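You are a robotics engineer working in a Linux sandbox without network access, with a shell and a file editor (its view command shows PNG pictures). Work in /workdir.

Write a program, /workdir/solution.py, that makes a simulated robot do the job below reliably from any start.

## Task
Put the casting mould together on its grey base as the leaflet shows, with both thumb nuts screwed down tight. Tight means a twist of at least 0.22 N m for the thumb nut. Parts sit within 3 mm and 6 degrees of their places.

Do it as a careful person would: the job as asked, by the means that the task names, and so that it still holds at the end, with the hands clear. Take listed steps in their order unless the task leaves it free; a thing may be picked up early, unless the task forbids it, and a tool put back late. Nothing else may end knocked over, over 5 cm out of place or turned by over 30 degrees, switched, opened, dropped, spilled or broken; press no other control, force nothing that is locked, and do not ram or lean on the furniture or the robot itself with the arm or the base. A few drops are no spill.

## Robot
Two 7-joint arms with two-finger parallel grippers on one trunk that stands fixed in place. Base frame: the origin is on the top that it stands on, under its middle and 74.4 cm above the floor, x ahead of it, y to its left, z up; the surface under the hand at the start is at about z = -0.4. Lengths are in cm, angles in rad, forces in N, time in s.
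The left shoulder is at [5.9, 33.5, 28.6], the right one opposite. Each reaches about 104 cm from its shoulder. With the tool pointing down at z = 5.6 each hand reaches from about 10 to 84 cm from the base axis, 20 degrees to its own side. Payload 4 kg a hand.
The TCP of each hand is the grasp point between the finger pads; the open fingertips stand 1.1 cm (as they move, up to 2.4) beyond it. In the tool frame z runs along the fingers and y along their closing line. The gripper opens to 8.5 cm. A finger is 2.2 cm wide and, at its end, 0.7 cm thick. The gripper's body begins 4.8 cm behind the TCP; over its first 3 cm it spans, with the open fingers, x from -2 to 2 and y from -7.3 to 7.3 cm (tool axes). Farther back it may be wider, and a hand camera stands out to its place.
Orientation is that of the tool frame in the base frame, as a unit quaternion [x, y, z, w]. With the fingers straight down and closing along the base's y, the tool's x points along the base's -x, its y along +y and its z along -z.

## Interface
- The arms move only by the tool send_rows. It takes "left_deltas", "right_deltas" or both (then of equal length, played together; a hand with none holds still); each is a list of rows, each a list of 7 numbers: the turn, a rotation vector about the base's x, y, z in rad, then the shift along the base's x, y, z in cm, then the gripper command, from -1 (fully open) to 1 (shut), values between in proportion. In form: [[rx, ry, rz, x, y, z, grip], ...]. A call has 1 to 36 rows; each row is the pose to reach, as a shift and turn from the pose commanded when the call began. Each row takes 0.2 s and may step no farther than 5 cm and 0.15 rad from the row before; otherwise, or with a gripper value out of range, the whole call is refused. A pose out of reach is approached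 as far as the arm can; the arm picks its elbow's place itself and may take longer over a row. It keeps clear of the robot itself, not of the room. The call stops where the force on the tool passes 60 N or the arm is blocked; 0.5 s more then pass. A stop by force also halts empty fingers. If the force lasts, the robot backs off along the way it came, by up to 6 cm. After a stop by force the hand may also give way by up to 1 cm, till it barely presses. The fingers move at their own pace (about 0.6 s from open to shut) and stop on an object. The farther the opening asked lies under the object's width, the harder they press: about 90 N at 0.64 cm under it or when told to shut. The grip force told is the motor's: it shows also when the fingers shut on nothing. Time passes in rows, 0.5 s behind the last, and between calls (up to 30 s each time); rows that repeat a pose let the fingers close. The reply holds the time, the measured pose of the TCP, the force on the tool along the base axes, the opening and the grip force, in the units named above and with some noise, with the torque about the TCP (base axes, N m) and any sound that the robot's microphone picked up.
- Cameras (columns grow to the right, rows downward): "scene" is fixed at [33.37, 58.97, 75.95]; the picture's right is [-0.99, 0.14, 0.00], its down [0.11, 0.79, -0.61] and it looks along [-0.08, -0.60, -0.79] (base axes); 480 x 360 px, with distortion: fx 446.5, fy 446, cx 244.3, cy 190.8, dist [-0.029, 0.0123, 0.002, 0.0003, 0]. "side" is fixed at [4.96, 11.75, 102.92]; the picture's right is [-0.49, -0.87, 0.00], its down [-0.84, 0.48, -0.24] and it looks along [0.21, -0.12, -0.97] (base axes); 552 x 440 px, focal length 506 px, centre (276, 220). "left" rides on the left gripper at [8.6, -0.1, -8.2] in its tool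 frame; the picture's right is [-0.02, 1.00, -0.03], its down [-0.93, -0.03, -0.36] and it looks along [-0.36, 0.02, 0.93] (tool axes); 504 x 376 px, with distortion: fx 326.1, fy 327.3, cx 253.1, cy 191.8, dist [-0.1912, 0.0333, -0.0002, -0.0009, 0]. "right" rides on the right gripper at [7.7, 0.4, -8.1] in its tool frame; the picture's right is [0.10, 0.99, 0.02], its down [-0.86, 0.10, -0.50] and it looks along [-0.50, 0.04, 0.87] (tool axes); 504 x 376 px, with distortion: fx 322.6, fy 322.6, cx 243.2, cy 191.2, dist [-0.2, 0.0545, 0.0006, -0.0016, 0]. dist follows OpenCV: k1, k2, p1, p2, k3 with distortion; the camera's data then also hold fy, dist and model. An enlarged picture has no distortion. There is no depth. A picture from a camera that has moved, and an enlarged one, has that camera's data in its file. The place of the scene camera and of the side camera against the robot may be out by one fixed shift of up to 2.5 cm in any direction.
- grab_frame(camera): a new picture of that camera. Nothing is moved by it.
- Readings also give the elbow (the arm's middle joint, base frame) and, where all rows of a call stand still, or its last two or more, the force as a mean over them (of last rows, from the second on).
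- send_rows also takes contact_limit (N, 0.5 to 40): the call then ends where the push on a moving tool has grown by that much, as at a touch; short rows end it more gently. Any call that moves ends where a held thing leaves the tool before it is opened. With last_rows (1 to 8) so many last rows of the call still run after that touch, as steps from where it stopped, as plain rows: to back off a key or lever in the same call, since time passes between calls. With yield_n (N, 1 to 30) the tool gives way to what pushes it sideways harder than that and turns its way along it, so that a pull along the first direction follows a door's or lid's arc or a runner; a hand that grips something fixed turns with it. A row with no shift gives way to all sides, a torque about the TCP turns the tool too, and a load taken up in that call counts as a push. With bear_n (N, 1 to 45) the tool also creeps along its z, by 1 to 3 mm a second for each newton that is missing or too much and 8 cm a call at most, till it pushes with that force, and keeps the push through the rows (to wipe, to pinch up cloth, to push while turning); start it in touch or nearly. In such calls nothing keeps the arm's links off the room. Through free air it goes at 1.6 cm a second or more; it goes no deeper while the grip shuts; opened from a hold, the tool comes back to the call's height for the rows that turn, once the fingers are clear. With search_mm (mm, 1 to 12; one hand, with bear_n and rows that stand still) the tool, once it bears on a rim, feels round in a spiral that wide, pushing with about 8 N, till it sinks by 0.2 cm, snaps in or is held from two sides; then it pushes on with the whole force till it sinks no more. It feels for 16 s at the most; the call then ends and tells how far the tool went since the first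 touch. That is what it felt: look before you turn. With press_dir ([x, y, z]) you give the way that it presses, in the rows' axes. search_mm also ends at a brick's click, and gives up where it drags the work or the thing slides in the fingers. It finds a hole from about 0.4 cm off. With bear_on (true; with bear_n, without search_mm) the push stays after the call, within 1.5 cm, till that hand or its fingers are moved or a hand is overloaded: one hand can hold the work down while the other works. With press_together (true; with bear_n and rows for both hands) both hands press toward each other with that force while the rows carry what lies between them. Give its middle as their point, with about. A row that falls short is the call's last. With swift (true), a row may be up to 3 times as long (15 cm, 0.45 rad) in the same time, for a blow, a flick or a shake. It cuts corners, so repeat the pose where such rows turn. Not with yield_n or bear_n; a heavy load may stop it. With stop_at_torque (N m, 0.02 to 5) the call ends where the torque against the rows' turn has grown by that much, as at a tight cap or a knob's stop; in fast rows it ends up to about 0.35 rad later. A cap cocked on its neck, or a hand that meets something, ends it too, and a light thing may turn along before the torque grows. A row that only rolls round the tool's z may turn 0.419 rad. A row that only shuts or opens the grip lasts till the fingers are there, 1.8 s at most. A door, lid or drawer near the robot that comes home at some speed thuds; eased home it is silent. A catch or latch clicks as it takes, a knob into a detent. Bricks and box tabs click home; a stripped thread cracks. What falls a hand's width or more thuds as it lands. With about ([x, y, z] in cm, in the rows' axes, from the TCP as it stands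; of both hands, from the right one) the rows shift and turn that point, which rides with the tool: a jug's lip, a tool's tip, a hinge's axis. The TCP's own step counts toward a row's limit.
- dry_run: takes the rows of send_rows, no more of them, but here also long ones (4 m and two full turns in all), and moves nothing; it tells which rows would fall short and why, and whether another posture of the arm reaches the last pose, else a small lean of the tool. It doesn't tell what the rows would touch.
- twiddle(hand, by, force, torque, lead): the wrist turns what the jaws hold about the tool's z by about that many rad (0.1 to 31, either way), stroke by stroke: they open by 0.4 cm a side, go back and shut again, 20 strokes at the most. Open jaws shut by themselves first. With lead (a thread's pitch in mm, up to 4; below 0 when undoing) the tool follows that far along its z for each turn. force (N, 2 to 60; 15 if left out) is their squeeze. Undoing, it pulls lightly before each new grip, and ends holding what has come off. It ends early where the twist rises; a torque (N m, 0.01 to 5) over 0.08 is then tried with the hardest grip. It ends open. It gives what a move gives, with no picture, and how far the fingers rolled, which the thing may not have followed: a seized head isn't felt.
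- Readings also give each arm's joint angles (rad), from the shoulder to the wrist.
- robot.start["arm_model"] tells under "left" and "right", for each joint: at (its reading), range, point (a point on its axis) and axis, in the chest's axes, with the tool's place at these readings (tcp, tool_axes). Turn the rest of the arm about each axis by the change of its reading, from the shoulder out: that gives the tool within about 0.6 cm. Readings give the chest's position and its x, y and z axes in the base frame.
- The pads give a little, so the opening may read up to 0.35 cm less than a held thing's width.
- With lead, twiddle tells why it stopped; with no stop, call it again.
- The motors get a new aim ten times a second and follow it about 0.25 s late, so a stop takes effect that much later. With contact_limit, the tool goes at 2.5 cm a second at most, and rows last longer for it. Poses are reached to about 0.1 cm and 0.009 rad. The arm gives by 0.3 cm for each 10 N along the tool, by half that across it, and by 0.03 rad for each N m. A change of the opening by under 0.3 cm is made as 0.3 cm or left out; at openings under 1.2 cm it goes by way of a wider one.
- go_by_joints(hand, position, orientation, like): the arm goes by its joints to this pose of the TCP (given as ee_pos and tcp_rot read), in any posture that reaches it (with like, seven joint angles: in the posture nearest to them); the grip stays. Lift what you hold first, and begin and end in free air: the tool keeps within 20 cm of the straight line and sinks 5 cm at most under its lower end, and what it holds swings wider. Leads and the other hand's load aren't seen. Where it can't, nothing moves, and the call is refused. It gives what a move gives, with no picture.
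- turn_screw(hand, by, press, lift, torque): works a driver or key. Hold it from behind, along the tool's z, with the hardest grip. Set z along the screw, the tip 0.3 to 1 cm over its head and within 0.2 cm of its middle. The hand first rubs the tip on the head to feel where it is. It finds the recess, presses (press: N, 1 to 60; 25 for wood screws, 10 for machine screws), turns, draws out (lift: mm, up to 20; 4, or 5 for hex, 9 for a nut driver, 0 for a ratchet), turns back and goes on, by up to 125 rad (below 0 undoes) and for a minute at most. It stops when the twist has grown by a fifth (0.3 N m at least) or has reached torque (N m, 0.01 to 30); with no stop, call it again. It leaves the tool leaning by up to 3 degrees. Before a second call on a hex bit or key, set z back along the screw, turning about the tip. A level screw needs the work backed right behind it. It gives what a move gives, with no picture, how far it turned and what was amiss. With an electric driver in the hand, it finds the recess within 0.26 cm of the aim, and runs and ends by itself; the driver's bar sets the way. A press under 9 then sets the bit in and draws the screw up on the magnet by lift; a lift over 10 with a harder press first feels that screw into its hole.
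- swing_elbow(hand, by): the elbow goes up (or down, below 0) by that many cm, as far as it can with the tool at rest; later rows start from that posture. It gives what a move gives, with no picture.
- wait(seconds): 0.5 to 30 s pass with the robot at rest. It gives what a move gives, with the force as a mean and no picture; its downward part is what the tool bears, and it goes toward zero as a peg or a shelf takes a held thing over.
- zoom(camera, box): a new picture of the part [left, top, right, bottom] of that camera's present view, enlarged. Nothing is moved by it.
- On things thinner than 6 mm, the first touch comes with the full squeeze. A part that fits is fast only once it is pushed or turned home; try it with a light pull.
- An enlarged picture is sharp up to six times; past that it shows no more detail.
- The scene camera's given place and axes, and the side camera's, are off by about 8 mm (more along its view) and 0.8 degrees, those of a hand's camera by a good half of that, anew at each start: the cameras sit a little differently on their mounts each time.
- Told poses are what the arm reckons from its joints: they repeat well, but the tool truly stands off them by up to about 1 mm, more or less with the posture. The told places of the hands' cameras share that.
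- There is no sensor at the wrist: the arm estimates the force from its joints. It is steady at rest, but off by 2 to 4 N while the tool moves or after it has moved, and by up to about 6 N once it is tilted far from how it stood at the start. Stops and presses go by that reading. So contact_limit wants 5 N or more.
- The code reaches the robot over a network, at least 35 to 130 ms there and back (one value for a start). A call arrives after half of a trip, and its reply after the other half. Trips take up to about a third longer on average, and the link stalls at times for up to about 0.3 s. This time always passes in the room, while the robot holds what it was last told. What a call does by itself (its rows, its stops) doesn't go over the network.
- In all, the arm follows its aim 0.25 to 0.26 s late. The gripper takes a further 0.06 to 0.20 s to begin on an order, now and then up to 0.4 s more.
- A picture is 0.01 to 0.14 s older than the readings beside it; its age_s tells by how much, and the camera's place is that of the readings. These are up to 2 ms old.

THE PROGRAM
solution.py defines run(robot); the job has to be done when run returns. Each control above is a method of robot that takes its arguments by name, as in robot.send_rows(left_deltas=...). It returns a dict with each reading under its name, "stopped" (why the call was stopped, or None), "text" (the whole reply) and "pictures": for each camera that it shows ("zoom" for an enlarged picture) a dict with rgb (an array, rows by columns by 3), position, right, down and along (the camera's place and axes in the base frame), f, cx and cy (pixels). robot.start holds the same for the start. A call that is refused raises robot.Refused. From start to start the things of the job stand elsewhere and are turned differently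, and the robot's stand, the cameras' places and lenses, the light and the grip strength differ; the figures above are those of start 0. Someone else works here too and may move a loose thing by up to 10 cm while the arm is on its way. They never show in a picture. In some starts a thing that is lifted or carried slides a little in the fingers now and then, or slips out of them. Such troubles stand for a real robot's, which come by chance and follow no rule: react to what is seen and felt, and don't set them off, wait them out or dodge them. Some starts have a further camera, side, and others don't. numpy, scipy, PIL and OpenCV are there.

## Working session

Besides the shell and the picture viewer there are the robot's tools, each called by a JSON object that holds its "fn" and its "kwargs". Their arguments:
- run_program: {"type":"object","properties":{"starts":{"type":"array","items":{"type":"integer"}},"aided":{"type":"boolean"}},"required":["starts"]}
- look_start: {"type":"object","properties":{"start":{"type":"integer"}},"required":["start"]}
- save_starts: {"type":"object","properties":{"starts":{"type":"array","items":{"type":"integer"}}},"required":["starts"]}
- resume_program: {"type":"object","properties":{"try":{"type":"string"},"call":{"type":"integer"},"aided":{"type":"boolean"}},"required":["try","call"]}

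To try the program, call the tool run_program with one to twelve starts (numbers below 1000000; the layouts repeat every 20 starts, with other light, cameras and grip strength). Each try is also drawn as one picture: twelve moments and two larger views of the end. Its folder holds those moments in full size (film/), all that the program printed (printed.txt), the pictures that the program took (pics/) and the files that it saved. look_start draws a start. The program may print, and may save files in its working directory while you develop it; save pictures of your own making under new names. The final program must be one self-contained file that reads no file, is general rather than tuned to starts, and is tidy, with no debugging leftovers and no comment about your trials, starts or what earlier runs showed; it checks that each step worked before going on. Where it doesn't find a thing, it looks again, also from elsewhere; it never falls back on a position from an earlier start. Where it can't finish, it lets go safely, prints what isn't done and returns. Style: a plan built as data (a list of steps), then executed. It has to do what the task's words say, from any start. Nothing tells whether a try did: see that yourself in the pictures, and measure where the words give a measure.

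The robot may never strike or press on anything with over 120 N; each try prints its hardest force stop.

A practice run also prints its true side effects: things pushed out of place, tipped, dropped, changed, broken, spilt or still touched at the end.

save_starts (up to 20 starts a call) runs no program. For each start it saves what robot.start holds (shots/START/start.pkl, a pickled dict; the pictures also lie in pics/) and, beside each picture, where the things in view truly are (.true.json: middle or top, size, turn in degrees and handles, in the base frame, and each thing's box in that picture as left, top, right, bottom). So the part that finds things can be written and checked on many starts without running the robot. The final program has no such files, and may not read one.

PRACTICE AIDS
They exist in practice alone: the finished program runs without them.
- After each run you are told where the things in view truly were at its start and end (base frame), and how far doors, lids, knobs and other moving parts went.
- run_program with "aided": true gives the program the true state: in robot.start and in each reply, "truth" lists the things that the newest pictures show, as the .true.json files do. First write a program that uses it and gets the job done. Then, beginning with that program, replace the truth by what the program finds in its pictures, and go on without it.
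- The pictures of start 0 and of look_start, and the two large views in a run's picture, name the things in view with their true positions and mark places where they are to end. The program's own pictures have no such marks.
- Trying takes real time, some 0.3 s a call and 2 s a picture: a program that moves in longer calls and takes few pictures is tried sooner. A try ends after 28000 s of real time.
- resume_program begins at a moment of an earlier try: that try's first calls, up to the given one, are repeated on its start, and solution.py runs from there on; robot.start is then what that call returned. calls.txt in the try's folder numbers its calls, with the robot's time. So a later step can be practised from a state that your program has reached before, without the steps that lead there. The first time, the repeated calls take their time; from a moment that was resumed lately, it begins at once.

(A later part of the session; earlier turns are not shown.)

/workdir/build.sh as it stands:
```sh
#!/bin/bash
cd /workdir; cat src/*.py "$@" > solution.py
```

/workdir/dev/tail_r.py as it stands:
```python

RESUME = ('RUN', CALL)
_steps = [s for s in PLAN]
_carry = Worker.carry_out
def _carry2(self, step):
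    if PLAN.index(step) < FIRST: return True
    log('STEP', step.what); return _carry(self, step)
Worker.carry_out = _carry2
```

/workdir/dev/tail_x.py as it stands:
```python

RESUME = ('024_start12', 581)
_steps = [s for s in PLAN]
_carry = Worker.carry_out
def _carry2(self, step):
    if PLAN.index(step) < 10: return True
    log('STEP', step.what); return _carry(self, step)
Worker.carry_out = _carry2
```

```bash
cd /workdir && cat src/g_job.py
```

```text
# ---------------------------------------------------------------- looking

# Where the cameras stand and what they look at, to cover the table.
LOOKOUTS = [("right", (32, -14, 40), (30, -24)), ("right", (22, -8, 38), (10, -14)),
            ("right", (32, 5, 40), (34, 5)), ("left", (30, 34, 40), (30, 32)),
            ("left", (22, 10, 38), (10, 14))]
MORE_LOOKOUTS = [("left", (22, 48, 36), (12, 44)), ("left", (36, 22, 36), (42, 24)),
                 ("right", (38, -20, 36), (44, -24)), ("right", (28, -28, 36), (24, -38))]
# The last joint's angle, the tool's lean and its height over the base, for calibration.
CALIBRATION_VIEWS = [(2.4, 0, 20), (2.4, 0, 12), (1.2, 0.5, 12), (0, 0, 12), (0, -0.45, 14), (-1.6, 0.2, 12)]


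Lead = namedtuple("Lead", "merit pose")


def best_first(leads):
    return sorted(leads, key=lambda lead: -lead.merit)


class Eyes:
    """Finds things with the hand cameras and keeps the scene up to date."""

    def __init__(self, hands, scene, pilot):
        self.hands, self.scene, self.pilot = hands, scene, pilot
        self.drift = np.zeros(3)  # a look that is repeated is taken from a little elsewhere

    def move_on(self):
        self.drift = self.pilot.random.uniform(-6, 6, 3) * (1, 1, 0)

    def overview(self, name, eye, target):
        """Four enlarged pictures from about that place; none if the arm can't get there."""
        hand = self.hands[HANDS.index(name)]
        stance = self.pilot.viewpoint(hand, hand.facing(eye + self.drift, (*target, 0) + self.drift))
        if not stance:
            return []
        self.pilot.go(hand, stance)
        return [hand.picture(low, low + 0.52) for low in 0.48 * np.array([(0, 0), (1, 0), (0, 1), (1, 1)])]

    def survey(self):
        """Finds the base and the mat, calibrates the cameras, and notes where the parts lie."""
        scene = self.scene
        stops = [pictures for lookout in LOOKOUTS if (pictures := self.overview(*lookout))]
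        found, scale = spot_base(stops if self.drift.any() else stops[-3:], 1.8)
        self.move_on()
        if found.support < 0.5:
            raise Setback("the base was not found")
        scene.base, scene.scale, scene.parts = Part(None, Shape(*base_model(), scale), found.pose), scale, []
        scene.furnish(*spot_mat(stops, scene.table - 0.5))
        self.calibrate()
        for picture in itertools.chain(*stops):
            picture.hand.correct(picture)
        scene.furnish(*spot_mat(stops, scene.table))
        corner = scene.mat @ shift(scene.edges[1] * Y)
        if picture := self.look_at(apply(corner, np.array([-3, 7, 2])), 9):
            scene.furnish(scene.mat, scene.edges, scene.leaflet, spot_neighbour(picture, corner))
        scene.shapes = {kind: Shape(*kind.model(), scene.scale) for kind in KINDS}
        scene.parts = [Part(kind, scene.shapes[kind], scene.base.pose, astray=True)
                       for kind in KINDS for _ in seats_of(kind)]
        for kind in KINDS:
            self.spot(kind, stops)
        for lookout in MORE_LOOKOUTS:
            if any(part.astray for part in scene.parts) and (pictures := self.overview(*lookout)):
                for kind in filter(scene.strays, KINDS):
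                    self.spot(kind, [pictures])
        self.spot_rack(stops)

    def calibrate(self):
        scene, sightings = self.scene, []
        for hand in self.hands[::-1]:
            greys = []
            for view in CALIBRATION_VIEWS[::1 if hand.joints[6] > 0.4 else -1]:
                stance = self.calibration_stance(hand, *view)
                if not stance:
                    continue
                self.pilot.go(hand, stance)
                picture = hand.picture_of(scene.base.pose[None, :3, 3], 9)
                found = fit(scene.base.shape, scene.base.pose, [picture], (1.2, 1.2, 1.8, 0.02, 0.02, 0.06))
                found = closely(scene.base.shape, found.pose, [picture], (1, 1, 1, 0.1, 0.1, 0.1))
                if found.support > 0.75:
                    sightings.append((hand.name, picture.told, inverse(picture.pose) @ found.pose))
                    greys.append(grey_of(found.pose, scene.scale, picture))
            if len(greys) < 3:
                raise Setback(f"the {hand.name} camera saw too little of the base")
            hand.balance = hand.balance * 90 / np.median(greys, 0)
        pose, scene.scale, corrections = calibrate(sightings, scene.scale)
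        scene.base = Part(None, Shape(*base_model(), scene.scale), pose)
        scene.table = pose[2, 3] - BASE_THICKNESS * scene.scale
        for hand in self.hands:
            hand.correction = corrections[hand.name]

    def calibration_stance(self, hand, roll, tilt, height):
        middle = self.scene.base.pose[:3, 3]
        sideways = np.cross(Z, unit((middle - hand.chain.points[0]) * (1, 1, 0)))
        for lean in (0, 0.3, 0.6):
            poses = [shift(middle + height * Z) @ turn(lean * sideways) @ turn(yaw * Z) @ DOWN @ turn(tilt * Y)
                     for yaw in np.arange(16) * PI / 8]
            stances = [self.pilot.viewpoint(hand, [pose]) for pose in poses]
            stance = cheapest(s._replace(cost=abs(s.joints[6] - roll)) for s in stances if s)
            if stance and stance.cost < 0.7:
                return stance
        return None

    def standing_height(self, kind):
        return self.scene.table + self.scene.shapes[kind].half[2] + kind.plate * RACK_FLOOR * self.scene.scale

    def stands(self, part):
        """Whether a part stands upright on the table or in the rack."""
        upright = abs(part.pose[2, 2]) if part.kind.reversible else part.pose[2, 2]
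        return upright > 0.99 and abs(part.pose[2, 3] - self.standing_height(part.kind)) < 0.4

    def spot(self, kind, stops):
        """Finds the missing parts of a kind, as far as the pictures show them standing upright."""
        scene, shape = self.scene, self.scene.shapes[kind]
        hidden = [scene.floor(RACK_TOP * scene.scale)] if kind.plate else []
        found = []
        for pictures in stops:
            matches = standing_matches(kind, shape, pictures, self.standing_height(kind),
                                       area_around(pictures[0].eye, 38))
            for score, pose in [match for match in matches if self.vacant(kind, match[1])][:6]:
                result = fit(shape, pose, pictures, (0.25, 0.25, 0.1, 0, 0, 0.3 / np.linalg.norm(shape.half[:2])),
                             hidden + scene.things() + scene.stand)
                if result.support > 0.72 and result.share > 0.4:
                    found.append((score + result.support, result.pose))
        for _, pose in sorted(found, key=lambda pair: -pair[0]):
            if scene.strays(kind) and self.vacant(kind, pose):
                scene.note(scene.strays(kind)[0], pose)

    def spot_rack(self, stops):
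        """Finds the rack under the plates; a plate that is not in it is to be looked for there."""
        scene, shape = self.scene, Shape(*rack_model(), self.scene.scale)
        plates = [part for part in scene.parts if part.kind.plate]
        poses = [plate.pose for plate in plates if not plate.astray]
        if len(poses) < 3:
            raise Setback("the rack was not found")
        inner = min(poses, key=lambda pose: sum(distance(pose, other) for other in poses))
        pictures = min(stops, key=lambda pictures: distance(pictures[0].pose, inner))
        fits = [fit(shape, inner @ shift(0, y, scene.table - inner[2, 3]), pictures,
                    (0.3, 0.3, 0, 0, 0, 0.03), scene.solids()) for y in RACK_SLOTS * scene.scale]
        scene.rack = Part(None, shape, max(fits, key=lambda found: found.support).pose)
        for plate in plates:
            if plate.astray or distance(plate.pose, scene.rack.pose) > shape.reach:
                plate.pose, plate.astray = scene.rack.pose, True

    def vacant(self, kind, pose):
        """Whether a part can be here: not in another thing, nor among the neighbour's round caps."""
        if kind.turns == 0 and (inverse(self.scene.mat) @ pose)[1, 3] > self.scene.edges[1]:
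            return False
        return clearance(np.array([[*pose[:3, 3], 0.7]]), self.scene.things() + self.scene.stand) > 0

    def look_at(self, target, reach, flaw=lambda ray: 12 * (1 - ray[2])):
        """A picture of what lies within reach of a target, from above unless flaw() says otherwise."""
        hand = self.pilot.look(target, flaw)
        return hand and hand.picture_of(target[None], reach)

    def places_round(self, pose):
        """Places that cover the table, from that pose outward."""
        scene, (right, left) = self.scene, self.scene.edges
        grid = apply(scene.mat, np.array([(x, y, 3) for x in (-2, -17, -32, -47)
                                          for y in np.linspace(right + 5, left + 3, 7)]))
        here = np.r_[pose[:2, 3], scene.table + 3]
        return [here, *sorted(grid + self.drift, key=lambda place: np.linalg.norm(place - here))]

    def find_mould(self):
        """Finds the mould again after it has been pushed about."""
        scene, mould, span = self.scene, self.scene.mould(), np.arange(-13, 13.1, 0.5)
        shifts = np.array([(x, y, 0) for x in span for y in span])
        self.move_on()
        if picture := self.look_at(scene.base.pose[:3, 3] + self.drift, 24):
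            field, rough = spread(sharp_lines(picture.rgb), 4), []
            for pose in (scene.base.pose @ turn(yaw * Z) for yaw in np.arange(-PI / 2, PI / 2, 0.04)):
                scores = glance(mould, pose, shifts, picture, field)
                rough.append(Lead(scores.max(), shift(shifts[scores.argmax()]) @ pose))
            found = max((fit(mould, pose, [picture], (0.6, 0.6, 0.1, 0, 0, 0.05), scene.solids(scene.built()))
                         for _, pose in best_first(rough)[:12]), key=lambda found: found.evidence)
            if found.support > 0.55 and found.share > 0.5:
                scene.move_mould(raised(found.pose, scene.base.pose[2, 3] - found.pose[2, 3]))
                scene.base.astray = False

    def search(self, part):
        """Looks all over the table for a part that may lie in any attitude."""
        scene = self.scene
        self.move_on()
        for place in self.places_round(part.pose):
            leads = [lead.pose for lead in self.leads(part, self.views(part, place, 9), []) if lead.merit > 0.2]
            for _ in range(2):
                near = [lead for lead in leads if distance(lead, leads[0]) < 4]
                leads = [lead for lead in leads if distance(lead, leads[0]) >= 4]
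                if near and (pose := self.confirm(part, near[:4])) is not None:
                    for other in scene.parts:
                        inside = clearance(skin(other.solids(), 0.7), part.shape.solids(pose)) < -0.3
                        other.astray |= inside and other.seat is None
                    scene.note(part, pose)
                    return
        part.missed += 1

    def views(self, part, place, border):
        """Pictures of a place from above and, if that one is promising, from two more sides."""
        things, rays, backdrops = self.scene.things([part]), [], []
        points = place + np.c_[circle(1, count=6), np.ones(6)]

        def flaw(ray):
            hidden = np.any([solid.hides(points, place + 35 * ray, 0) for solid in things], 0).mean()
            return 5 * hidden + sum(16 * abs(ray @ other - 0.72) for other in rays) if rays else 12 * (1 - ray[2])

        while len(rays) < 3 and (picture := self.look_at(place, part.shape.reach + border, flaw)):
            rays.append(unit(picture.eye - place))
            backdrops.append(Backdrop(picture, place, self.scene, part))
            if not backdrops[0].promising():
                return []
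        return backdrops

    def possible(self, part, pose, error):
        """Whether, within that error, a part rests so on something, and is not another one of its kind."""
        scene = self.scene
        if any(alike(part.kind, other.pose, pose @ flip, 1.2, 0.4) for other in scene.known() for flip in WAYS_UP
               if other.kind is part.kind):
            return False
        return abs(clearance(skin(part.shape.solids(pose), 0.8), [scene.floor(), *scene.things([part])])) < error

    def tumble(self, part, pose, backdrops):
        """Fits a part whose pose is only roughly known in every respect."""
        pictures = [backdrop.picture for backdrop in backdrops]
        for slack in (1.0, 0.4):
            pose = fit(part.shape, pose, pictures, slack * np.repeat((0.6, 0.2), 3), self.scene.solids([part])).pose
        scores, shares = np.transpose([b.verdict(self.snap(part, pose, b.picture).pose) for b in backdrops])
        return Lead(scores @ shares / (0.8 * shares + 0.2).sum(), pose)

    def snap(self, part, pose, picture):
        """Fits a part to one picture, by no more than a camera's place may be out."""
        return fit(part.shape, pose, [picture], (0.25, 0.25, 0.2, 0, 0, 0.01), self.scene.solids([part]),
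                   pointing(pose[:3, 3], picture.eye))

    def way_up(self, part, pose, pictures):
        """How much the pictures speak for a pose, and against the same one turned over."""
        if part.kind.reversible:
            return 0
        telling, solids, total = part.shape.unlike(FLIP), self.scene.solids([part]), 0
        for picture in pictures:
            seen, lines = self.snap(part, pose, picture).pose, sharp_lines(picture.rgb)
            weight = unit(apply(inverse(pose), picture.eye))[1] ** 2 if part.kind.plate else 0.2
            for sign, flip in zip(BOTH, WAYS_UP):
                for trace in traces_of(telling, seen @ flip, [picture], solids, seen):
                    found = trace.on(spread(lines, max(1.2, 0.04 * trace.zoom))) > 0.2
                    total += sign * weight * trace.weights @ (found - 0.5)
        return total

    def leads(self, part, backdrops, guesses):
        """The poses, the guesses among them, at which the pictures seem to show a part; the likeliest first."""
        rough, guesses = [], list(guesses)
        for backdrop in backdrops:
            for pose in tumbled_matches(part.kind, backdrop, 300):
                shifts = np.outer(np.arange(-9, 9.1, 0.3), unit(backdrop.picture.eye - pose[:3, 3]))
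                scores = sum(glance(part.shape, pose, shifts, b.picture, b.field) for b in backdrops)
                rough.append(Lead(scores.max(), shift(shifts[scores.argmax()]) @ pose))
        for _, pose in best_first(rough)[:500]:
            fresh = len(guesses) < 14 and not any(alike(part.kind, pose, other, 1.2, 0.35) for other in guesses)
            if fresh and self.possible(part, pose, 1.8) and max(b.tint(pose) for b in backdrops) > 0.15:
                guesses.append(pose)
        leads = best_first(self.tumble(part, pose, backdrops) for pose in guesses)
        leads += [self.tumble(part, lead.pose @ FLIP, backdrops) for lead in leads[:2]]
        return best_first(lead for lead in leads if self.possible(part, lead.pose, 0.7))
< truncated lines 264-400 >
...self.eyes = Eyes(self.hands, self.scene, self.pilot)

    def carry_out(self, step):
        """Works at a step, again and again after setbacks; tells whether it got done."""
        last = None
        for _ in range(TRIES):
            try:
                for hand in sorted(self.hands, key=lambda hand: bool(hand.load)):
                    hand.leave()
                for hand in self.hands if isinstance(last, Refusal) else ():
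                    self.pilot.park(hand)
                step.action(self, *step.arguments)
                return True
            except Setback as setback:
                print(f"{step.what}: {setback}")
                last = setback
        return False

    def look_over(self):
        self.eyes.survey()

    def take_stock(self, kind):
        """Looks for the mould and for the parts of a kind, as far as their places are in doubt."""
        scene = self.scene
        if scene.base.astray:
            self.eyes.find_mould()
        for part in scene.strays(kind):
            if part.missed < 2:
                self.eyes.search(part)
        if scene.base.astray:
            raise Setback("the mould was not found")

    def fill_seats(self, kind, seats):
        """Fits all parts of a kind."""
        scene, rise = self.scene, kind.entry * self.scene.scale + 1.5
        for _ in range(8 * len(seats)):
            self.take_stock(kind)
            places = [scene.base.pose @ seat for seat in scene.open_seats(kind)]
            if not places:
                return
            if hand := next((hand for hand in self.hands if hand.load), None):
                self.place(hand, places, rise)
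            else:
                self.fetch(kind, places, rise)
        raise Setback(f"no grip on a {kind.name} served")

    def fetch(self, kind, places, rise):
        """Takes up a part, a fallen one first; one that can't be gripped where it lies is pushed free."""
        loose = self.scene.loose(kind)
        fallen = [part for part in loose if not self.eyes.stands(part)]
        for parts in filter(None, (fallen, [part for part in loose if part not in fallen])):
            if grasp := (self.pilot.grasp(parts, places, rise, TILTS[:1] if kind is NUT else TILTS)
                         or self.pilot.grasp(parts, self.scene.spots(parts[0]), 3.0) or self.pilot.salvage(parts)):
                return self.pick(grasp)
            if shove := self.pilot.shove(parts[0]):
                return self.push(parts[0], shove)
        for part in loose:
            part.astray = True
        raise Setback(f"a {kind.name} can't be reached" if loose else f"no {kind.name} was found")

    def place(self, hand, places, rise):
        """Fits the held part; one that can't go in as it is held is put down or passed on instead."""
        pilot, part = self.pilot, hand.load
        hand.attempts += 1
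        if hand.attempts > 3:
            self.put_aside(hand)
        elif (part.kind is not NUT or hand.hold[2, 2] < -0.995) and (access := pilot.put(hand, places, rise)):
            self.insert(hand, access)
        elif access := pilot.put(hand, self.scene.spots(part), 3.0):
            self.set_down(hand, access)
        elif meeting := pilot.meeting(hand, places, rise):
            self.hand_over(hand, meeting)
        else:
            self.put_aside(hand)

    def push(self, part, shove):
        hand = shove.hand
        hand.grip(0)
        self.pilot.enter(hand, shove.access)
        hand.move(shove.access.gate, 1.8)
        part.astray = True
        hand.sink(shove.access.place @ shift(-fingertip(0) * Z), 0.3)
        hand.sink(shift(SHOVE_LENGTH * shove.way) @ hand.pose, 0.3, -shove.way)
        hand.move(shift(-0.8 * shove.way) @ hand.pose)
        hand.leave()

    def pick(self, grasp):
        hand, part, access = grasp.hand, grasp.part, grasp.access
        part.pose = access.place
        hand.grip(WIDEST)
        self.pilot.enter(hand, access)
        self.eyes.check_loose(hand, part, 0.6)
        hand.grip(grasp.width + GAPE)
        hand.move(shift(3 * access.way) @ part.pose @ grasp.grip, 1.8)
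        self.eyes.check_loose(hand, part, 0.3)
        part.astray = True
        self.take(grasp)
        part.astray = False
        hand.leave()

    def take(self, grasp):
        """Brings the open fingers round a part and shuts them on it."""
        hand, part = grasp.hand, grasp.part
        goal = part.pose @ grasp.grip
        hand.sink(goal, 0.3, grasp.access.way)
        if distance(hand.pose, goal) > 0.45:
            raise Setback(f"the fingers met something on the way to a {part.kind.name}")
        hand.grip(0)
        if not hand.feels(grasp.width):
            hand.asked = min(max(grasp.width, hand.opening) + GAPE, WIDEST)
            raise Setback(f"the fingers missed a {part.kind.name}")
        hand.load, hand.hold, hand.width, hand.attempts = part, grasp.grip, grasp.width, 0

    def hand_over(self, giver, meeting):
        grasp, part = meeting.take, giver.load
        taker = grasp.hand
        self.pilot.enter(giver, meeting.give)
        taker.grip(WIDEST)
        self.pilot.join(taker, grasp.access)
        giver.move(meeting.give.place @ giver.hold, 1.8)
        self.eyes.sight_spot(giver, None, 0.7)
        taker.grip(grasp.width + GAPE)
        taker.move(part.pose @ grasp.grip @ shift(-4 * Z), 1.8)
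        self.eyes.sight_spot(giver, None, 0.3)
        self.take(grasp)
        self.release(giver)
        giver.leave()
        taker.leave()

    def lower(self, hand, access, entry, sight):
        """Lowers the held part into the place that sight() gives, and feels round where it catches."""
        part = hand.load
        self.pilot.enter(hand, access)
        self.pilot.watch(hand, part, hand.hold)
        height, misses = entry * self.scene.scale, 0
        hand.move(raised(sight(0.7), height + 1.2) @ hand.hold, 1.0)
        while misses < len(PROBES):
            place = moved(sight(0.3), np.r_[PROBES[misses], 0, 0, 0, 0])
            hand.move(raised(place, height + 0.6) @ hand.hold, 0.3)
            hand.sink(raised(place, -0.3) @ hand.hold, 0.16)
            reached = part.pose[2, 3] - place[2, 3]
            if reached < 0.15:
                return
            misses, height = 0 if reached < height - 0.3 else misses + 1, reached
            hand.move(raised(hand.pose, 1.0), 0.5)
        raise Setback(f"a {part.kind.name} does not go in")

    def release(self, hand):
        hand.load = None
        hand.grip(hand.opening + 1.0)

    def set_down(self, hand, access):
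        entry = hand.load.kind.plate * (RACK_TOP - RACK_FLOOR)
        self.lower(hand, access, entry, lambda slack: self.eyes.sight_spot(hand, access.place, slack))
        hand.load.pose = access.place
        self.release(hand)
        hand.leave()

    def put_aside(self, hand):
        """Puts the held part down by feel, on whichever face the grip allows, to be looked at anew."""
        part = hand.load
        for attitude in ATTITUDES:
            if access := self.pilot.put(hand, self.scene.spots(part, attitude), 3.0):
                self.pilot.enter(hand, access)
                hand.move(access.gate, 0.5, contact_limit=8)
                hand.sink(raised(access.place, -0.3) @ hand.hold, 0.16)
                part.astray = True
                self.release(hand)
                return hand.leave()
        raise Setback(f"there is no place to put a {part.kind.name} down")

    def insert(self, hand, access):
        part, seat = hand.load, inverse(self.scene.base.pose) @ access.place
        self.lower(hand, access, part.kind.entry, lambda slack: self.eyes.sight_seat(hand, seat, slack))
        part.astray = True
        if part.kind is NUT:
            hand.load = None
            hand.twist(2 * PI, FREE_TWIST, PITCH * self.scene.scale)
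        else:
            self.release(hand)
        hand.move(raised(hand.pose, 3), 1)
        self.eyes.check_seated(hand, part)
        hand.leave()

    def reach_nut(self, nut, grasp=None):
        """Brings a hand over a nut on its stud; gives the grasp."""
        grasp = grasp or cheapest(g for hand in self.hands for g in self.pilot.picks(hand, nut, NUT.pinches[0], 0))
        if not grasp:
            raise Setback("a thumb nut can't be reached")
        grasp.hand.width = grasp.width
        grasp.hand.grip(grasp.width + GAPE)
        self.pilot.enter(grasp.hand, grasp.access)
        return grasp

    def inspect_nut(self, nut):
        """Looks at a nut with both cameras; gives the grasp and the gap under the nut."""
        grasp = self.reach_nut(nut)
        self.pilot.watch(grasp.hand, nut, grasp.grip)
        return grasp, self.eyes.check_nut(grasp.hand, nut)

    def spin_nut(self, grasp, way, torque):
        """Screws a nut down by so many cm; tells whether the twist rose to the torque before that."""
        hand, middle, pitch = grasp.hand, (grasp.part.pose @ grasp.grip)[:3, 3], PITCH * self.scene.scale
        hand.sink(shift(middle) @ turn(yaw_of(hand.pose @ DOWN) * Z) @ DOWN, 0.3)
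        held = hand.twist(2 * PI * way / pitch, torque, pitch)
        hand.leave()
        return held

    def run_down(self, gap):
        """Runs both nuts down to that gap, or till they resist: one tightened alone would lever the collar up."""
        self.fill_seats(NUT, seats_of(NUT))
        for nut in self.scene.all_of(NUT):
            for torque in (FREE_TWIST, FREE_TWIST, SNUG_TWIST):
                grasp, way = self.inspect_nut(nut)
                held = self.spin_nut(grasp, way - gap, torque)
                if self.eyes.check_nut(grasp.hand, nut) < (0.2 if held else 0.1):
                    break
            else:
                raise Setback("a thumb nut does not go down")

    def hold_down(self, hand, access):
        """Presses shut fingers on the base, so that the mould can't turn along with a nut."""
        over = access.place @ shift(-fingertip(0) * Z)
        hand.move(access.gate, 1.5)
        hand.sink(over, 0.3, access.way)
        hand.sink(raised(hand.pose, -1.2), 0.12)
        if distance(hand.pose, raised(over, -0.5)) > 0.6:
            raise Setback("the fingers did not come to rest on the base")
        hand.send(np.zeros((8, 6)), bear_n=HOLDING_FORCE, press_dir=[0, 0, -1], bear_on=True)

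    def stroke(self, grasp, twists):
        """Turns a nut with the hardest grip, and adds what is felt to the twists; tells whether it is tight."""
        hand, nut, tight = grasp.hand, grasp.part, False
        place = shift(difference(grasp.access.place, nut.pose)[:3]) @ grasp.access.place
        hand.sink(place @ grasp.grip, 0.3)
        hand.grip(0)
        for roll in np.linspace(0, STROKE, 17)[1:]:
            if tight or not hand.feels(grasp.width):
                break
            hand.move(place @ turn(-roll * Z) @ grasp.grip)
            twists.append(hand.read("ft_torque")[2])
            tight = any(sum(twists[-count:]) > count * mean for count, mean in TIGHT)
        hand.grip(grasp.width + GAPE)
        hand.move(raised(hand.pose, 2.5), 1)
        hand.move(raised(place, 3) @ grasp.grip)
        return tight

    def tighten(self, index):
        """Turns a nut till it is tight, while the other hand steadies the base."""
        self.fill_seats(NUT, seats_of(NUT))
        nut, planned, twists = self.scene.all_of(NUT)[index], self.scene.base.pose, []
        if not (team := self.pilot.team(nut)):
            raise Setback("a thumb nut can't be reached")
        hand, helper = team.grasp.hand, self.pilot.other(team.grasp.hand)
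        self.reach_nut(nut, team.grasp)
        if team.brace:
            helper.grip(0)
            self.pilot.join(helper, team.brace)
        self.eyes.check_nut(hand, nut)
        if distance(planned, self.scene.base.pose) + 12 * angle(planned, self.scene.base.pose) > 0.8:
            raise Setback("the mould has moved")
        if team.brace:
            self.hold_down(helper, team.brace)
        for _ in range(10):
            if self.stroke(team.grasp, twists):
                return
            self.eyes.check_nut(hand, nut)
        raise Setback("a thumb nut does not get tight")

    def check_nuts(self):
        """Looks whether the nuts have come to rest on the collar."""
        self.fill_seats(NUT, seats_of(NUT))
        for nut in self.scene.all_of(NUT):
            grasp, gap = self.inspect_nut(nut)
            grasp.hand.leave()
            if gap > 0.2:
                raise Setback("a thumb nut is stuck above the collar")

    def stand_back(self):
        for hand in self.hands:
            if hand.load:
                self.put_aside(hand)
        for hand in self.hands:
            self.pilot.park(hand)


# ---------------------------------------------------------------- the plan
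# A seat is (x, y, z, yaw) in the base's frame, in the kit's proportions.

Step = namedtuple("Step", "what action arguments", defaults=((),))
STAND_BACK = Step("take the hands clear", Worker.stand_back)
PLAN = [
    Step("look over the table", Worker.look_over),
    Step("set the square cores on their pegs", Worker.fill_seats,
         (SQUARE_CORE, [(i * CORE_AT, -i * CORE_AT, CORE_HALF, 0) for i in BOTH])),
    Step("set the round cores on their pegs", Worker.fill_seats,
         (ROUND_CORE, [(i * CORE_AT, i * CORE_AT, CORE_HALF, 0) for i in BOTH])),
    Step("stand the posts in their sockets", Worker.fill_seats,
         (POST, [(i * POST_AT, j * POST_AT, 1.5, 0) for i in BOTH for j in BOTH])),
    Step("slide the walls into the posts", Worker.fill_seats,
         (WALL, [(0, i * POST_AT, 2, 0) for i in BOTH] + [(i * POST_AT, 0, 2, PI / 2) for i in BOTH])),
    Step("hang the blue divider in the walls", Worker.fill_seats, (BLUE_DIVIDER, [(0, 0, 2, 0)])),
    Step("cross it with the yellow divider", Worker.fill_seats, (YELLOW_DIVIDER, [(0, 0, 2, PI / 2)])),
    Step("lay the collar over the studs", Worker.fill_seats, (COLLAR, [(0, 0, WALL_TOP + 0.4, 0)])),
    Step("start the thumb nuts on the studs", Worker.fill_seats,
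         (NUT, [(i * STUD_X, 0, COLLAR_TOP + NUT_HALF + NUT_TRAVEL, 0) for i in BOTH])),
    Step("run both nuts down to the collar", Worker.run_down, (0.05,)),
    Step("draw both nuts snug", Worker.run_down, (-0.15,)),
    Step("tighten the first nut", Worker.tighten, (0,)),
    Step("tighten the second nut", Worker.tighten, (1,)),
    Step("try that the first nut still holds", Worker.tighten, (0,)),
    Step("see that both nuts are down on the collar", Worker.check_nuts),
    STAND_BACK,
]


def seats_of(kind):
    return next(step.arguments[1] for step in PLAN if step.arguments[:1] == (kind,))


def run(robot):
    worker = Worker(robot)
    for index, step in enumerate(PLAN):
        if not worker.carry_out(step):
            worker.carry_out(STAND_BACK)
            print("Not done: " + "; ".join(rest.what for rest in PLAN[index:]))
            return
    print("The mould is put together, with both thumb nuts tight.")
```

View /workdir/runs/032_start12/film.png

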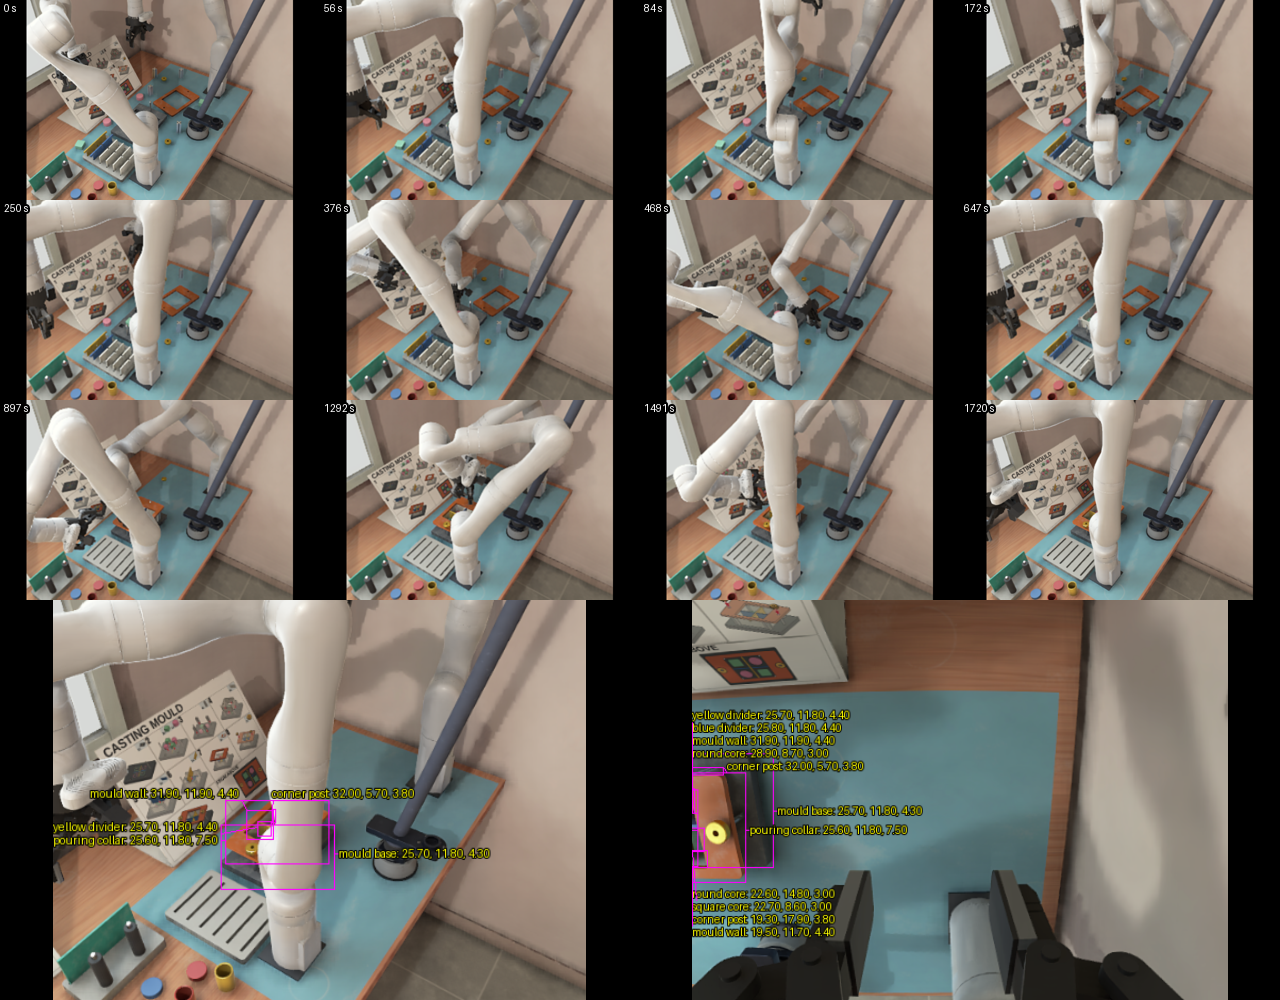

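```bash
cd /workdir && sed -n 262,402p src/g_job.py
```

```text
        leads += [self.tumble(part, lead.pose @ FLIP, backdrops) for lead in leads[:2]]
        return best_first(lead for lead in leads if self.possible(part, lead.pose, 0.7))

    def confirm(self, part, guesses):
        """The pose of a part as near pictures from three sides agree on it, or None."""
        backdrops = self.views(part, guesses[0][:3, 3], 2.5)
        leads = self.leads(part, backdrops, guesses) if len(backdrops) > 1 else []
        if not leads or leads[0].merit < 0.35:
            return None
        overturned = self.way_up(part, leads[0].pose, [backdrop.picture for backdrop in backdrops]) < 0
        return self.settled(part, leads[0].pose @ WAYS_UP[int(overturned)])

    def settled(self, part, pose):
        """The pose made exact where it shows that the part lies level, or on the table."""
        up = pose[2, :3]
        axis = np.round(0.5 * up / np.cos(0.08))
        pose = pose @ turn(np.cross(axis, up))
        if not part.kind.turns:
            pose = pose @ turn(np.arctan2(pose[2, 1], pose[2, 0]) * Z)
        lift = apply(pose, part.shape.points)[:, 2].min() - self.scene.table
        return raised(pose, -lift) if lift < 0.3 else pose

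    def refit(self, part, pictures, slack, pivot=None):
        return fit(part.shape, part.pose, pictures, slack, self.scene.solids([part]), pivot)

    def check_loose(self, hand, part, slack):
        """Looks whether a part still lies as it lay, and notes its exact place."""
        picture = hand.picture_of(part.points(), 1 + slack)
        spin = 0.1 * bool(part.kind.turns or abs(part.pose[2, 2]) < 0.99)
        found = self.refit(part, [picture], (slack, slack, 0.02, 0, 0, spin), shift(part.pose[:3, 3]))
        if found.support < 0.5:
            part.astray = True
            raise Setback(f"a {part.kind.name} is not where it was")
        part.pose = found.pose

    def pictures_at(self, hand, points, border):
        """Pictures of something at a hand's fingers, by its own camera and by the other one."""
        own, other = (viewer.picture_of(points, border) for viewer in (hand, self.pilot.other(hand)))
        other.fingers += own.fingers
        return [own, other]

    def mould_pictures(self, hand, part, slack):
        """Pictures of a part at the mould from both hands, made to agree on where the mould is."""
        scene, mould, pictures = self.scene, self.scene.mould(), []
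        others = scene.solids(scene.built()) + (part.solids() if part.astray else [])
        foot = shift(*part.pose[:2, 3], scene.base.pose[2, 3] + 1)
        points = np.vstack([part.points(), apply(foot, np.r_[np.eye(3), -np.eye(3)] * (4, 4, 1))])
        for picture in self.pictures_at(hand, points, 2.5):
            found = fit(mould, scene.base.pose, [picture], (slack, slack, 0.15, 0.002, 0.002, 0.05 * slack),
                        others, foot)
            if found.support > 0.45:
                if not pictures:
                    scene.move_mould(found.pose)
                picture.reseat(scene.base.pose @ inverse(found.pose))
                pictures.append(picture)
        if not pictures:
            scene.base.astray = True
            raise Setback("the mould is not where it was")
        return pictures

    def check_held(self, hand, pictures, slack):
        """Measures how the part lies in the fingers."""
        part = hand.load
        for slide in (slack, 1.4):
            slip = (slide, 0.15, slide, 0.02, 0.3 * slide, 0.01)
            found = self.refit(part, pictures, slip, hand.pose @ shift(0, 0, 1.5))
            if found.support > 0.5:
                spin = difference(np.eye(4), inverse(found.pose) @ part.pose)[5] * (not part.kind.turns)
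                part.pose = found.pose @ turn(spin * Z)
                hand.hold = inverse(part.pose) @ hand.pose
                if self.way_up(part, part.pose, pictures) < -2:
                    hand.hold = FLIP @ hand.hold
                    raise Setback(f"the {part.kind.name} is upside down in the fingers")
                return
        raise Setback(f"the {part.kind.name} does not show in the fingers")

    def sight_spot(self, hand, spot, slack):
        """Measures the held part over a free spot; gives that spot."""
        self.check_held(hand, self.pictures_at(hand, hand.load.points(), 2), slack)
        return spot

    def sight_seat(self, hand, seat, slack):
        """Measures the held part against the mould; gives the pose at which it will go in."""
        part, scene = hand.load, self.scene
        pictures = self.mould_pictures(hand, part, slack)
        self.check_held(hand, pictures, slack)
        guides = scene.guides(part.shape, seat) if part.kind.plate else []
        for guide in guides:
            found = self.refit(guide, pictures, (0.06, 0.06, 0.01, 0, 0, 0.06 / guide.shape.half[0]))
            if found.support > 0.6 and found.share > 0.3:
                guide.pose = found.pose
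        place = scene.base.pose @ seat
        if not guides:
            return place
        arms = np.array([difference(place, guide.pose)[:3] for guide in guides]) * (1, 1, 0)
        plays = np.array([difference(scene.base.pose @ guide.seat, guide.pose)[:3] for guide in guides]) * (1, 1, 0)
        return moved(place, np.r_[plays.mean(0), np.cross(arms, plays).sum(0) / (arms ** 2).sum()])

    def check_seated(self, hand, part):
        """Looks whether a part that was let go sits in its seat."""
        pictures = self.mould_pictures(hand, part, 0.25)
        found = self.refit(part, pictures, (0.2, 0.2, 0.3, 0.03, 0.03, 0.05 * bool(part.kind.turns)))
        if found.support > 0.5:
            self.scene.note(part, found.pose)
        if part.seat is None:
            part.astray = True
            raise Setback(f"a {part.kind.name} does not sit in its place")

    def check_nut(self, hand, nut):
        """Measures where a nut is on its stud; gives the gap under it."""
        found = self.refit(nut, self.mould_pictures(hand, nut, 0.4), (0.1, 0.1, 0.5, 0, 0, 0))
        if found.support < 0.45:
            nut.seat, nut.astray = None, True
            raise Setback("a thumb nut does not show on its stud")
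        nut.pose = found.pose
        return self.scene.gap_under(nut)


# ---------------------------------------------------------------- the work

# Where a part is tried in turn, round the place at which it should go in.
PROBES = [(0, 0), (0, 0), (0.06, 0), (-0.06, 0), (0, 0.06), (0, -0.06), *circle(0.12, count=8)]
ATTITUDES = [turn(vector) for vector in (0 * X, PI * X, PI / 2 * X, -PI / 2 * X, PI / 2 * Y, -PI / 2 * Y)]
TRIES = 12
HOLDING_FORCE = 20
FREE_TWIST, SNUG_TWIST = 0.07, 0.13  # N m
# Single readings of the twist scatter widely. A nut is tight when, for so many readings, their mean is this high.
TIGHT = [(8, 0.55), (24, 0.45), (64, 0.34)]


class Worker:
    """Carries out the steps of the plan."""

    def __init__(self, robot):
        readings = dict(robot.start)
        self.hands = [Hand(robot, name, readings) for name in HANDS]
        self.scene = Scene(self.hands)
        self.pilot = Pilot(self.hands, self.scene)
        self.eyes = Eyes(self.hands, self.scene, self.pilot)

    def carry_out(self, step):
```

```bash
cd /workdir && cat dev/res.sh && dev/res.sh 024_start17 515 10 && tail -3 solution.py
```

```text
#!/bin/sh
# res.sh run call first_step
sed "s/RUN/$1/; s/CALL/$2/; s/FIRST/$3/" /workdir/dev/tail_r.py > /workdir/dev/tail_x.py; cd /workdir; ./build.sh dev/tail_log.py dev/tail_x.py
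    if PLAN.index(step) < 10: return True
    log('STEP', step.what); return _carry(self, step)
Worker.carry_out = _carry2
```

{"fn": "resume_program", "kwargs": {"try": "024_start17", "call": 515, "aided": true}}

```text
start 17: the program ran to its end; ended at 1430 s after 121 calls; force stops 0; side effects: none; picture: runs/033_start17/film.png
truly, at the start (base frame, cm): mould base middle [24.9, 10.5, 4.4], turned -6.0 degrees; round core middle [45.4, 17.7, 1.0], turned -118.0 degrees; corner post middle [38.1, -7.5, 3.0], turned -26.0 degrees; square core middle [40.4, 10.3, 1.0], turned -94.0 degrees; corner post middle [27.2, -32.4, 3.0], turned 133.0 degrees; square core middle [33.3, -29.1, 1.0], turned -11.0 degrees; corner post middle [13.1, -21.7, 3.0], turned -75.0 degrees; round core middle [39.6, -2.2, 1.0], turned -84.0 degrees; corner post middle [2.1, 8.4, 3.0], turned -58.0 degrees; mould wall middle [18.6, 35.7, 3.2], turned 79.0 degrees; mould wall middle [22.1, 35.0, 3.2], turned 79.0 degrees; mould wall middle [25.5, 34.3, 3.2], turned 79.0 degrees; mould wall middle [28.9, 33.6, 3.2], turned 79.0 degrees; blue divider middle [32.4, 32.9, 3.2], turned 79.0 degrees; yellow divider middle [35.8, 32.2, 3.2], turned -101.0 degrees; pouring collar middle [26.1, -12.5, 0.4], turned -96.0 degrees
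truly, at the end (base frame, cm): mould base middle [24.9, 10.5, 4.4], turned -6.0 degrees; round core middle [21.6, 7.9, 3.2], turned -125.0 degrees; corner post middle [30.1, 3.9, 3.9], turned -7.0 degrees; square core middle [22.3, 13.7, 3.2], turned -97.0 degrees; corner post middle [19.7, 17.0, 3.9], turned -97.0 degrees; square core middle [27.5, 7.1, 3.2], turned -6.0 degrees; corner post middle [31.5, 15.7, 3.9], turned -97.0 degrees; round core middle [28.2, 13.0, 3.2], turned -90.0 degrees; corner post middle [18.4, 5.2, 3.9], turned -6.0 degrees; mould wall middle [19.0, 11.1, 4.5], turned -96.0 degrees; mould wall middle [24.3, 4.6, 4.5], turned -6.0 degrees; mould wall middle [25.5, 16.3, 4.5], turned -6.0 degrees; mould wall middle [30.8, 9.8, 4.5], turned 84.0 degrees; blue divider middle [24.9, 10.5, 4.5], turned -6.0 degrees; yellow divider middle [24.9, 10.5, 4.5], turned -96.0 degrees; pouring collar middle [24.9, 10.4, 7.4], turned -6.0 degrees
The mould is put together, with both thumb nuts tight.
```

```bash
cd /workdir && grep "STEP\|TEAM\|STROKE\|SETB\|NUTGAP" runs/033_start17/log.txt | cut -c1-200; dev/res.sh 024_start18 665 10
```

```text
515 0 STEP draw both nuts snug
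520 1187 NUTGAP 0.011 cpu 0.8
527 1212 NUTGAP -0.022 cpu 0.8
532 1224 NUTGAP 0.013 cpu 0.8
538 1259 NUTGAP -0.013 cpu 0.8
538 1259 STEP tighten the first nut
538 1259 TEAM right cost 1.12 (1.01) tilt 0 w 2.9 from 34.1,9.4,8.7 9.6 brace 25.8,17.7,3.4 cpu 4.8
544 1282 NUTGAP -0.032 cpu 0.9
566 1314 STROKE True n 13 mean 0.46: 0,2,4,4,4,4,6,5,6,5,6,7,7 cpu 0.1
566 1314 STEP tighten the second nut
569 1318 TEAM right cost 1.02 (0.99) tilt 0 w 2.9 from 15.9,11.4,8.8 5.9 brace 35.7,16.6,3.2 cpu 2.7
574 1332 NUTGAP -0.009 cpu 0.8
594 1360 STROKE True n 11 mean 0.53: 3,5,5,6,6,6,5,4,5,4,8 cpu 0.1
594 1360 STEP try that the first nut still holds
597 1364 TEAM right cost 1.07 (1.03) tilt 0 w 2.9 from 34.1,9.4,8.6 9.9 brace 25.8,17.7,3.1 cpu 4.5
602 1377 NUTGAP 0.006 cpu 0.8
619 1402 STROKE True n 8 mean 0.56: 4,3,2,5,6,10,7,7 cpu 0.0
619 1402 STEP see that both nuts are down on the collar
628 1414 NUTGAP -0.005 cpu 0.8
633 1422 NUTGAP -0.016 cpu 0.8
634 1424 STEP take the hands clear
```

{"fn": "resume_program", "kwargs": {"try": "024_start18", "call": 665, "aided": true}}

```text
start 18: the program ran to its end; ended at 4785 s after 3018 calls; force stops 0; side effects: none; picture: runs/034_start18/film.png
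truly, at the start (base frame, cm): mould base middle [26.4, 7.0, 3.8], turned -90.0 degrees; round core middle [38.1, -12.8, 0.2], turned -71.0 degrees; corner post middle [12.3, -2.4, 2.3], turned -133.0 degrees; square core middle [43.2, -42.0, 0.2], turned -16.0 degrees; corner post middle [41.4, -8.0, 2.3], turned 113.0 degrees; square core middle [45.7, -16.8, 0.2], turned -73.0 degrees; corner post middle [16.9, -29.6, 2.3], turned 11.0 degrees; round core middle [16.8, -43.4, 0.2], turned 40.0 degrees; corner post middle [13.3, -9.8, 2.3], turned 39.0 degrees; mould wall middle [16.8, 29.8, 2.5], turned 95.0 degrees; mould wall middle [20.5, 30.1, 2.5], turned 95.0 degrees; mould wall middle [24.1, 30.4, 2.5], turned 95.0 degrees; mould wall middle [27.8, 30.7, 2.5], turned 95.0 degrees; blue divider middle [35.2, 31.3, 2.5], turned 95.0 degrees; yellow divider middle [31.5, 31.0, 2.5], turned 95.0 degrees; pouring collar middle [26.0, -20.4, -0.4], turned -73.0 degrees
truly, at the end (base frame, cm): mould base middle [26.4, 7.4, 3.8], turned -90.0 degrees; round core middle [29.6, 4.2, 2.5], turned -27.0 degrees; corner post middle [32.8, 13.6, 3.3], turned -90.0 degrees; square core middle [29.6, 10.5, 2.5], turned 90.0 degrees; corner post middle [20.2, 1.2, 3.3], turned 89.0 degrees; square core middle [23.3, 4.2, 2.5], turned -91.0 degrees; corner post middle [20.3, 13.6, 3.3], turned 180.0 degrees; round core middle [23.4, 10.5, 2.5], turned -70.0 degrees; corner post middle [32.7, 1.1, 3.3], turned 89.0 degrees; mould wall middle [26.6, 13.7, 3.9], turned -180.0 degrees; mould wall middle [32.8, 7.4, 3.9], turned 90.0 degrees; mould wall middle [20.3, 7.4, 3.9], turned 89.0 degrees; mould wall middle [26.5, 1.1, 3.9], turned 0.0 degrees; blue divider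 middle [26.6, 7.5, 3.9], turned 90.0 degrees; yellow divider middle [26.6, 7.5, 3.9], turned -180.0 degrees; pouring collar middle [26.4, 7.3, 7.0], turned -91.0 degrees
draw both nuts snug: a thumb nut does not show on its stud
tighten the first nut: a thumb nut does not get tight
Not done: tighten the first nut; tighten the second nut; try that the first nut still holds; see that both nuts are down on the collar; take the hands clear
```

```bash
cd /workdir && ls runs | tail -3; grep "STEP\|TEAM\|STROKE\|SETB\|NUTGAP" runs/034_start18/log.txt | cut -c1-170 | head -70
```

```text
032_start12
033_start17
034_start18
665 0 STEP draw both nuts snug
670 1263 SETBACK a thumb nut does not show on its stud
747 1462 NUTGAP 0.750 cpu 0.7
756 1658 NUTGAP 0.815 cpu 0.8
759 1662 NUTGAP 0.196 cpu 0.9
766 1681 NUTGAP -0.040 cpu 0.9
770 1688 NUTGAP 0.050 cpu 0.8
777 1746 NUTGAP 0.013 cpu 0.8
777 1746 STEP tighten the first nut
777 1746 TEAM left cost 2.09 (1.44) tilt 0 w 3.1 from 26.5,16.7,8.3 6.0 brace 33.8,-3.6,2.3 cpu 3.2
783 1762 NUTGAP -0.037 cpu 0.7
808 1794 STROKE False n 16 mean 0.17: 4,2,4,1,4,3,3,3,1,1,-2,-1,-2,1,4,2 cpu 0.1
810 1794 NUTGAP -0.023 cpu 0.7
831 1816 STROKE False n 32 mean -0.01: -1,-1,-3,-0,2,2,2,1,0,-1,-2,-2,-3,-2,2,3 cpu 0.1
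833 1816 NUTGAP -0.033 cpu 0.6
854 1838 STROKE False n 48 mean 0.06: 1,1,-0,0,1,3,1,1,1,-0,-0,-0,-1,-2,1,3 cpu 0.1
856 1838 NUTGAP -0.048 cpu 0.6
877 1860 STROKE False n 64 mean -0.00: -0,-3,-3,-2,1,4,3,1,0,-1,-1,-1,-1,-1,1,3 cpu 0.1
879 1860 NUTGAP -0.036 cpu 0.6
900 1881 STROKE False n 80 mean 0.09: 1,1,-2,-0,1,1,3,3,2,2,1,2,-1,-1,0,0 cpu 0.1
902 1881 NUTGAP -0.072 cpu 0.7
923 1903 STROKE False n 96 mean 0.05: 1,-1,-3,-1,2,4,4,2,1,1,0,0,0,-3,-1,1 cpu 0.1
925 1903 NUTGAP -0.040 cpu 0.6
946 1925 STROKE False n 112 mean 0.03: 0,0,-3,-2,-1,2,3,4,2,-0,2,0,-1,-1,-2,1 cpu 0.1
948 1925 NUTGAP -0.059 cpu 0.7
969 1947 STROKE False n 128 mean 0.06: 0,1,1,-2,-1,1,3,3,3,0,0,-1,0,-0,-1,1 cpu 0.1
971 1947 NUTGAP -0.038 cpu 0.7
992 1969 STROKE False n 144 mean -0.02: 0,-0,-1,-4,-2,-0,3,2,2,2,1,0,-0,-2,-3,0 cpu 0.1
994 1969 NUTGAP -0.068 cpu 0.7
1015 1991 STROKE False n 160 mean 0.06: 3,1,2,0,-0,2,1,3,3,1,-0,-0,-0,-2,-2,0 cpu 0.1
1017 1991 NUTGAP -0.076 cpu 0.7
1017 1991 SETBACK a thumb nut does not get tight
1020 1995 TEAM left cost 2.15 (1.53) tilt 0 w 3.1 from 26.4,16.7,8.4 6.1 brace 33.9,-3.5,2.4 cpu 3.5
1024 2011 NUTGAP -0.029 cpu 0.8
1049 2044 STROKE False n 16 mean 0.08: 2,2,2,1,-0,0,-2,-2,0,2,2,3,2,0,1,2 cpu 0.1
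1051 2044 NUTGAP -0.015 cpu 0.8
1072 2066 STROKE False n 32 mean 0.18: 4,4,2,2,1,-0,0,-2,0,2,4,2,1,4,3,2 cpu 0.1
1074 2066 NUTGAP -0.055 cpu 0.7
1095 2088 STROKE False n 48 mean 0.22: 4,2,2,2,2,1,1,-1,-1,3,4,4,3,3,2,2 cpu 0.1
1097 2088 NUTGAP -0.061 cpu 0.7
1118 2110 STROKE False n 64 mean 0.17: 6,3,1,2,2,2,-1,-2,-0,1,4,3,2,2,0,1 cpu 0.1
1120 2110 NUTGAP -0.056 cpu 0.7
1141 2132 STROKE False n 80 mean 0.19: 5,5,4,2,1,-1,1,-0,-1,1,2,4,2,3,2,2 cpu 0.1
1143 2132 NUTGAP -0.056 cpu 0.7
1164 2155 STROKE False n 96 mean 0.12: 4,4,2,-0,0,-1,-1,1,-1,0,4,3,3,0,0,-1 cpu 0.1
1166 2155 NUTGAP -0.066 cpu 0.7
1187 2177 STROKE False n 112 mean 0.13: 3,3,1,2,-0,-1,-0,-0,-2,0,3,5,4,0,1,1 cpu 0.1
1189 2177 NUTGAP -0.026 cpu 0.7
1210 2199 STROKE False n 128 mean 0.18: 4,3,2,2,2,2,1,0,-2,0,3,4,2,2,2,1 cpu 0.1
1212 2199 NUTGAP -0.077 cpu 0.7
1233 2223 STROKE False n 144 mean 0.13: 4,4,4,3,2,2,-2,-2,-4,-3,1,2,4,2,1,2 cpu 0.1
1235 2223 NUTGAP -0.065 cpu 0.7
1256 2244 STROKE False n 160 mean 0.13: 1,3,1,1,1,-0,1,1,-1,-0,2,4,3,0,1,2 cpu 0.1
1258 2244 NUTGAP -0.044 cpu 0.7
1258 2244 SETBACK a thumb nut does not get tight
1261 2249 TEAM left cost 2.07 (1.45) tilt 0 w 3.1 from 26.4,16.8,8.4 6.1 brace 33.9,-3.5,2.4 cpu 3.0
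1265 2256 NUTGAP -0.103 cpu 0.7
1290 2288 STROKE False n 16 mean 0.19: 1,-0,2,5,5,3,2,2,1,1,-2,-2,2,3,6,4 cpu 0.1
1292 2288 NUTGAP -0.045 cpu 0.7
1313 2310 STROKE False n 32 mean 0.18: 1,0,1,4,7,5,3,3,2,1,-1,-3,-1,0,3,4 cpu 0.1
1315 2310 NUTGAP -0.074 cpu 0.6
1336 2332 STROKE False n 48 mean 0.15: 0,-0,1,2,3,3,2,2,1,2,1,-0,-1,1,3,4 cpu 0.1
1338 2332 NUTGAP -0.029 cpu 0.6
1359 2354 STROKE False n 64 mean 0.03: -1,-1,0,1,2,0,1,-1,-0,-1,-1,-0,-1,1,2,3 cpu 0.1
1361 2354 NUTGAP -0.054 cpu 0.6
1382 2375 STROKE False n 80 mean 0.12: 1,-2,0,2,5,4,2,3,1,-1,-2,-3,-1,1,4,5 cpu 0.1
1384 2375 NUTGAP -0.069 cpu 0.7
1405 2396 STROKE False n 96 mean 0.15: 0,-2,-1,3,5,2,3,2,1,2,1,0,-1,1,4,4 cpu 0.1
1407 2396 NUTGAP -0.059 cpu 0.6
1428 2419 STROKE False n 112 mean 0.08: 1,-1,-1,1,3,2,2,3,0,0,-0,-1,-1,-1,2,3 cpu 0.1
```

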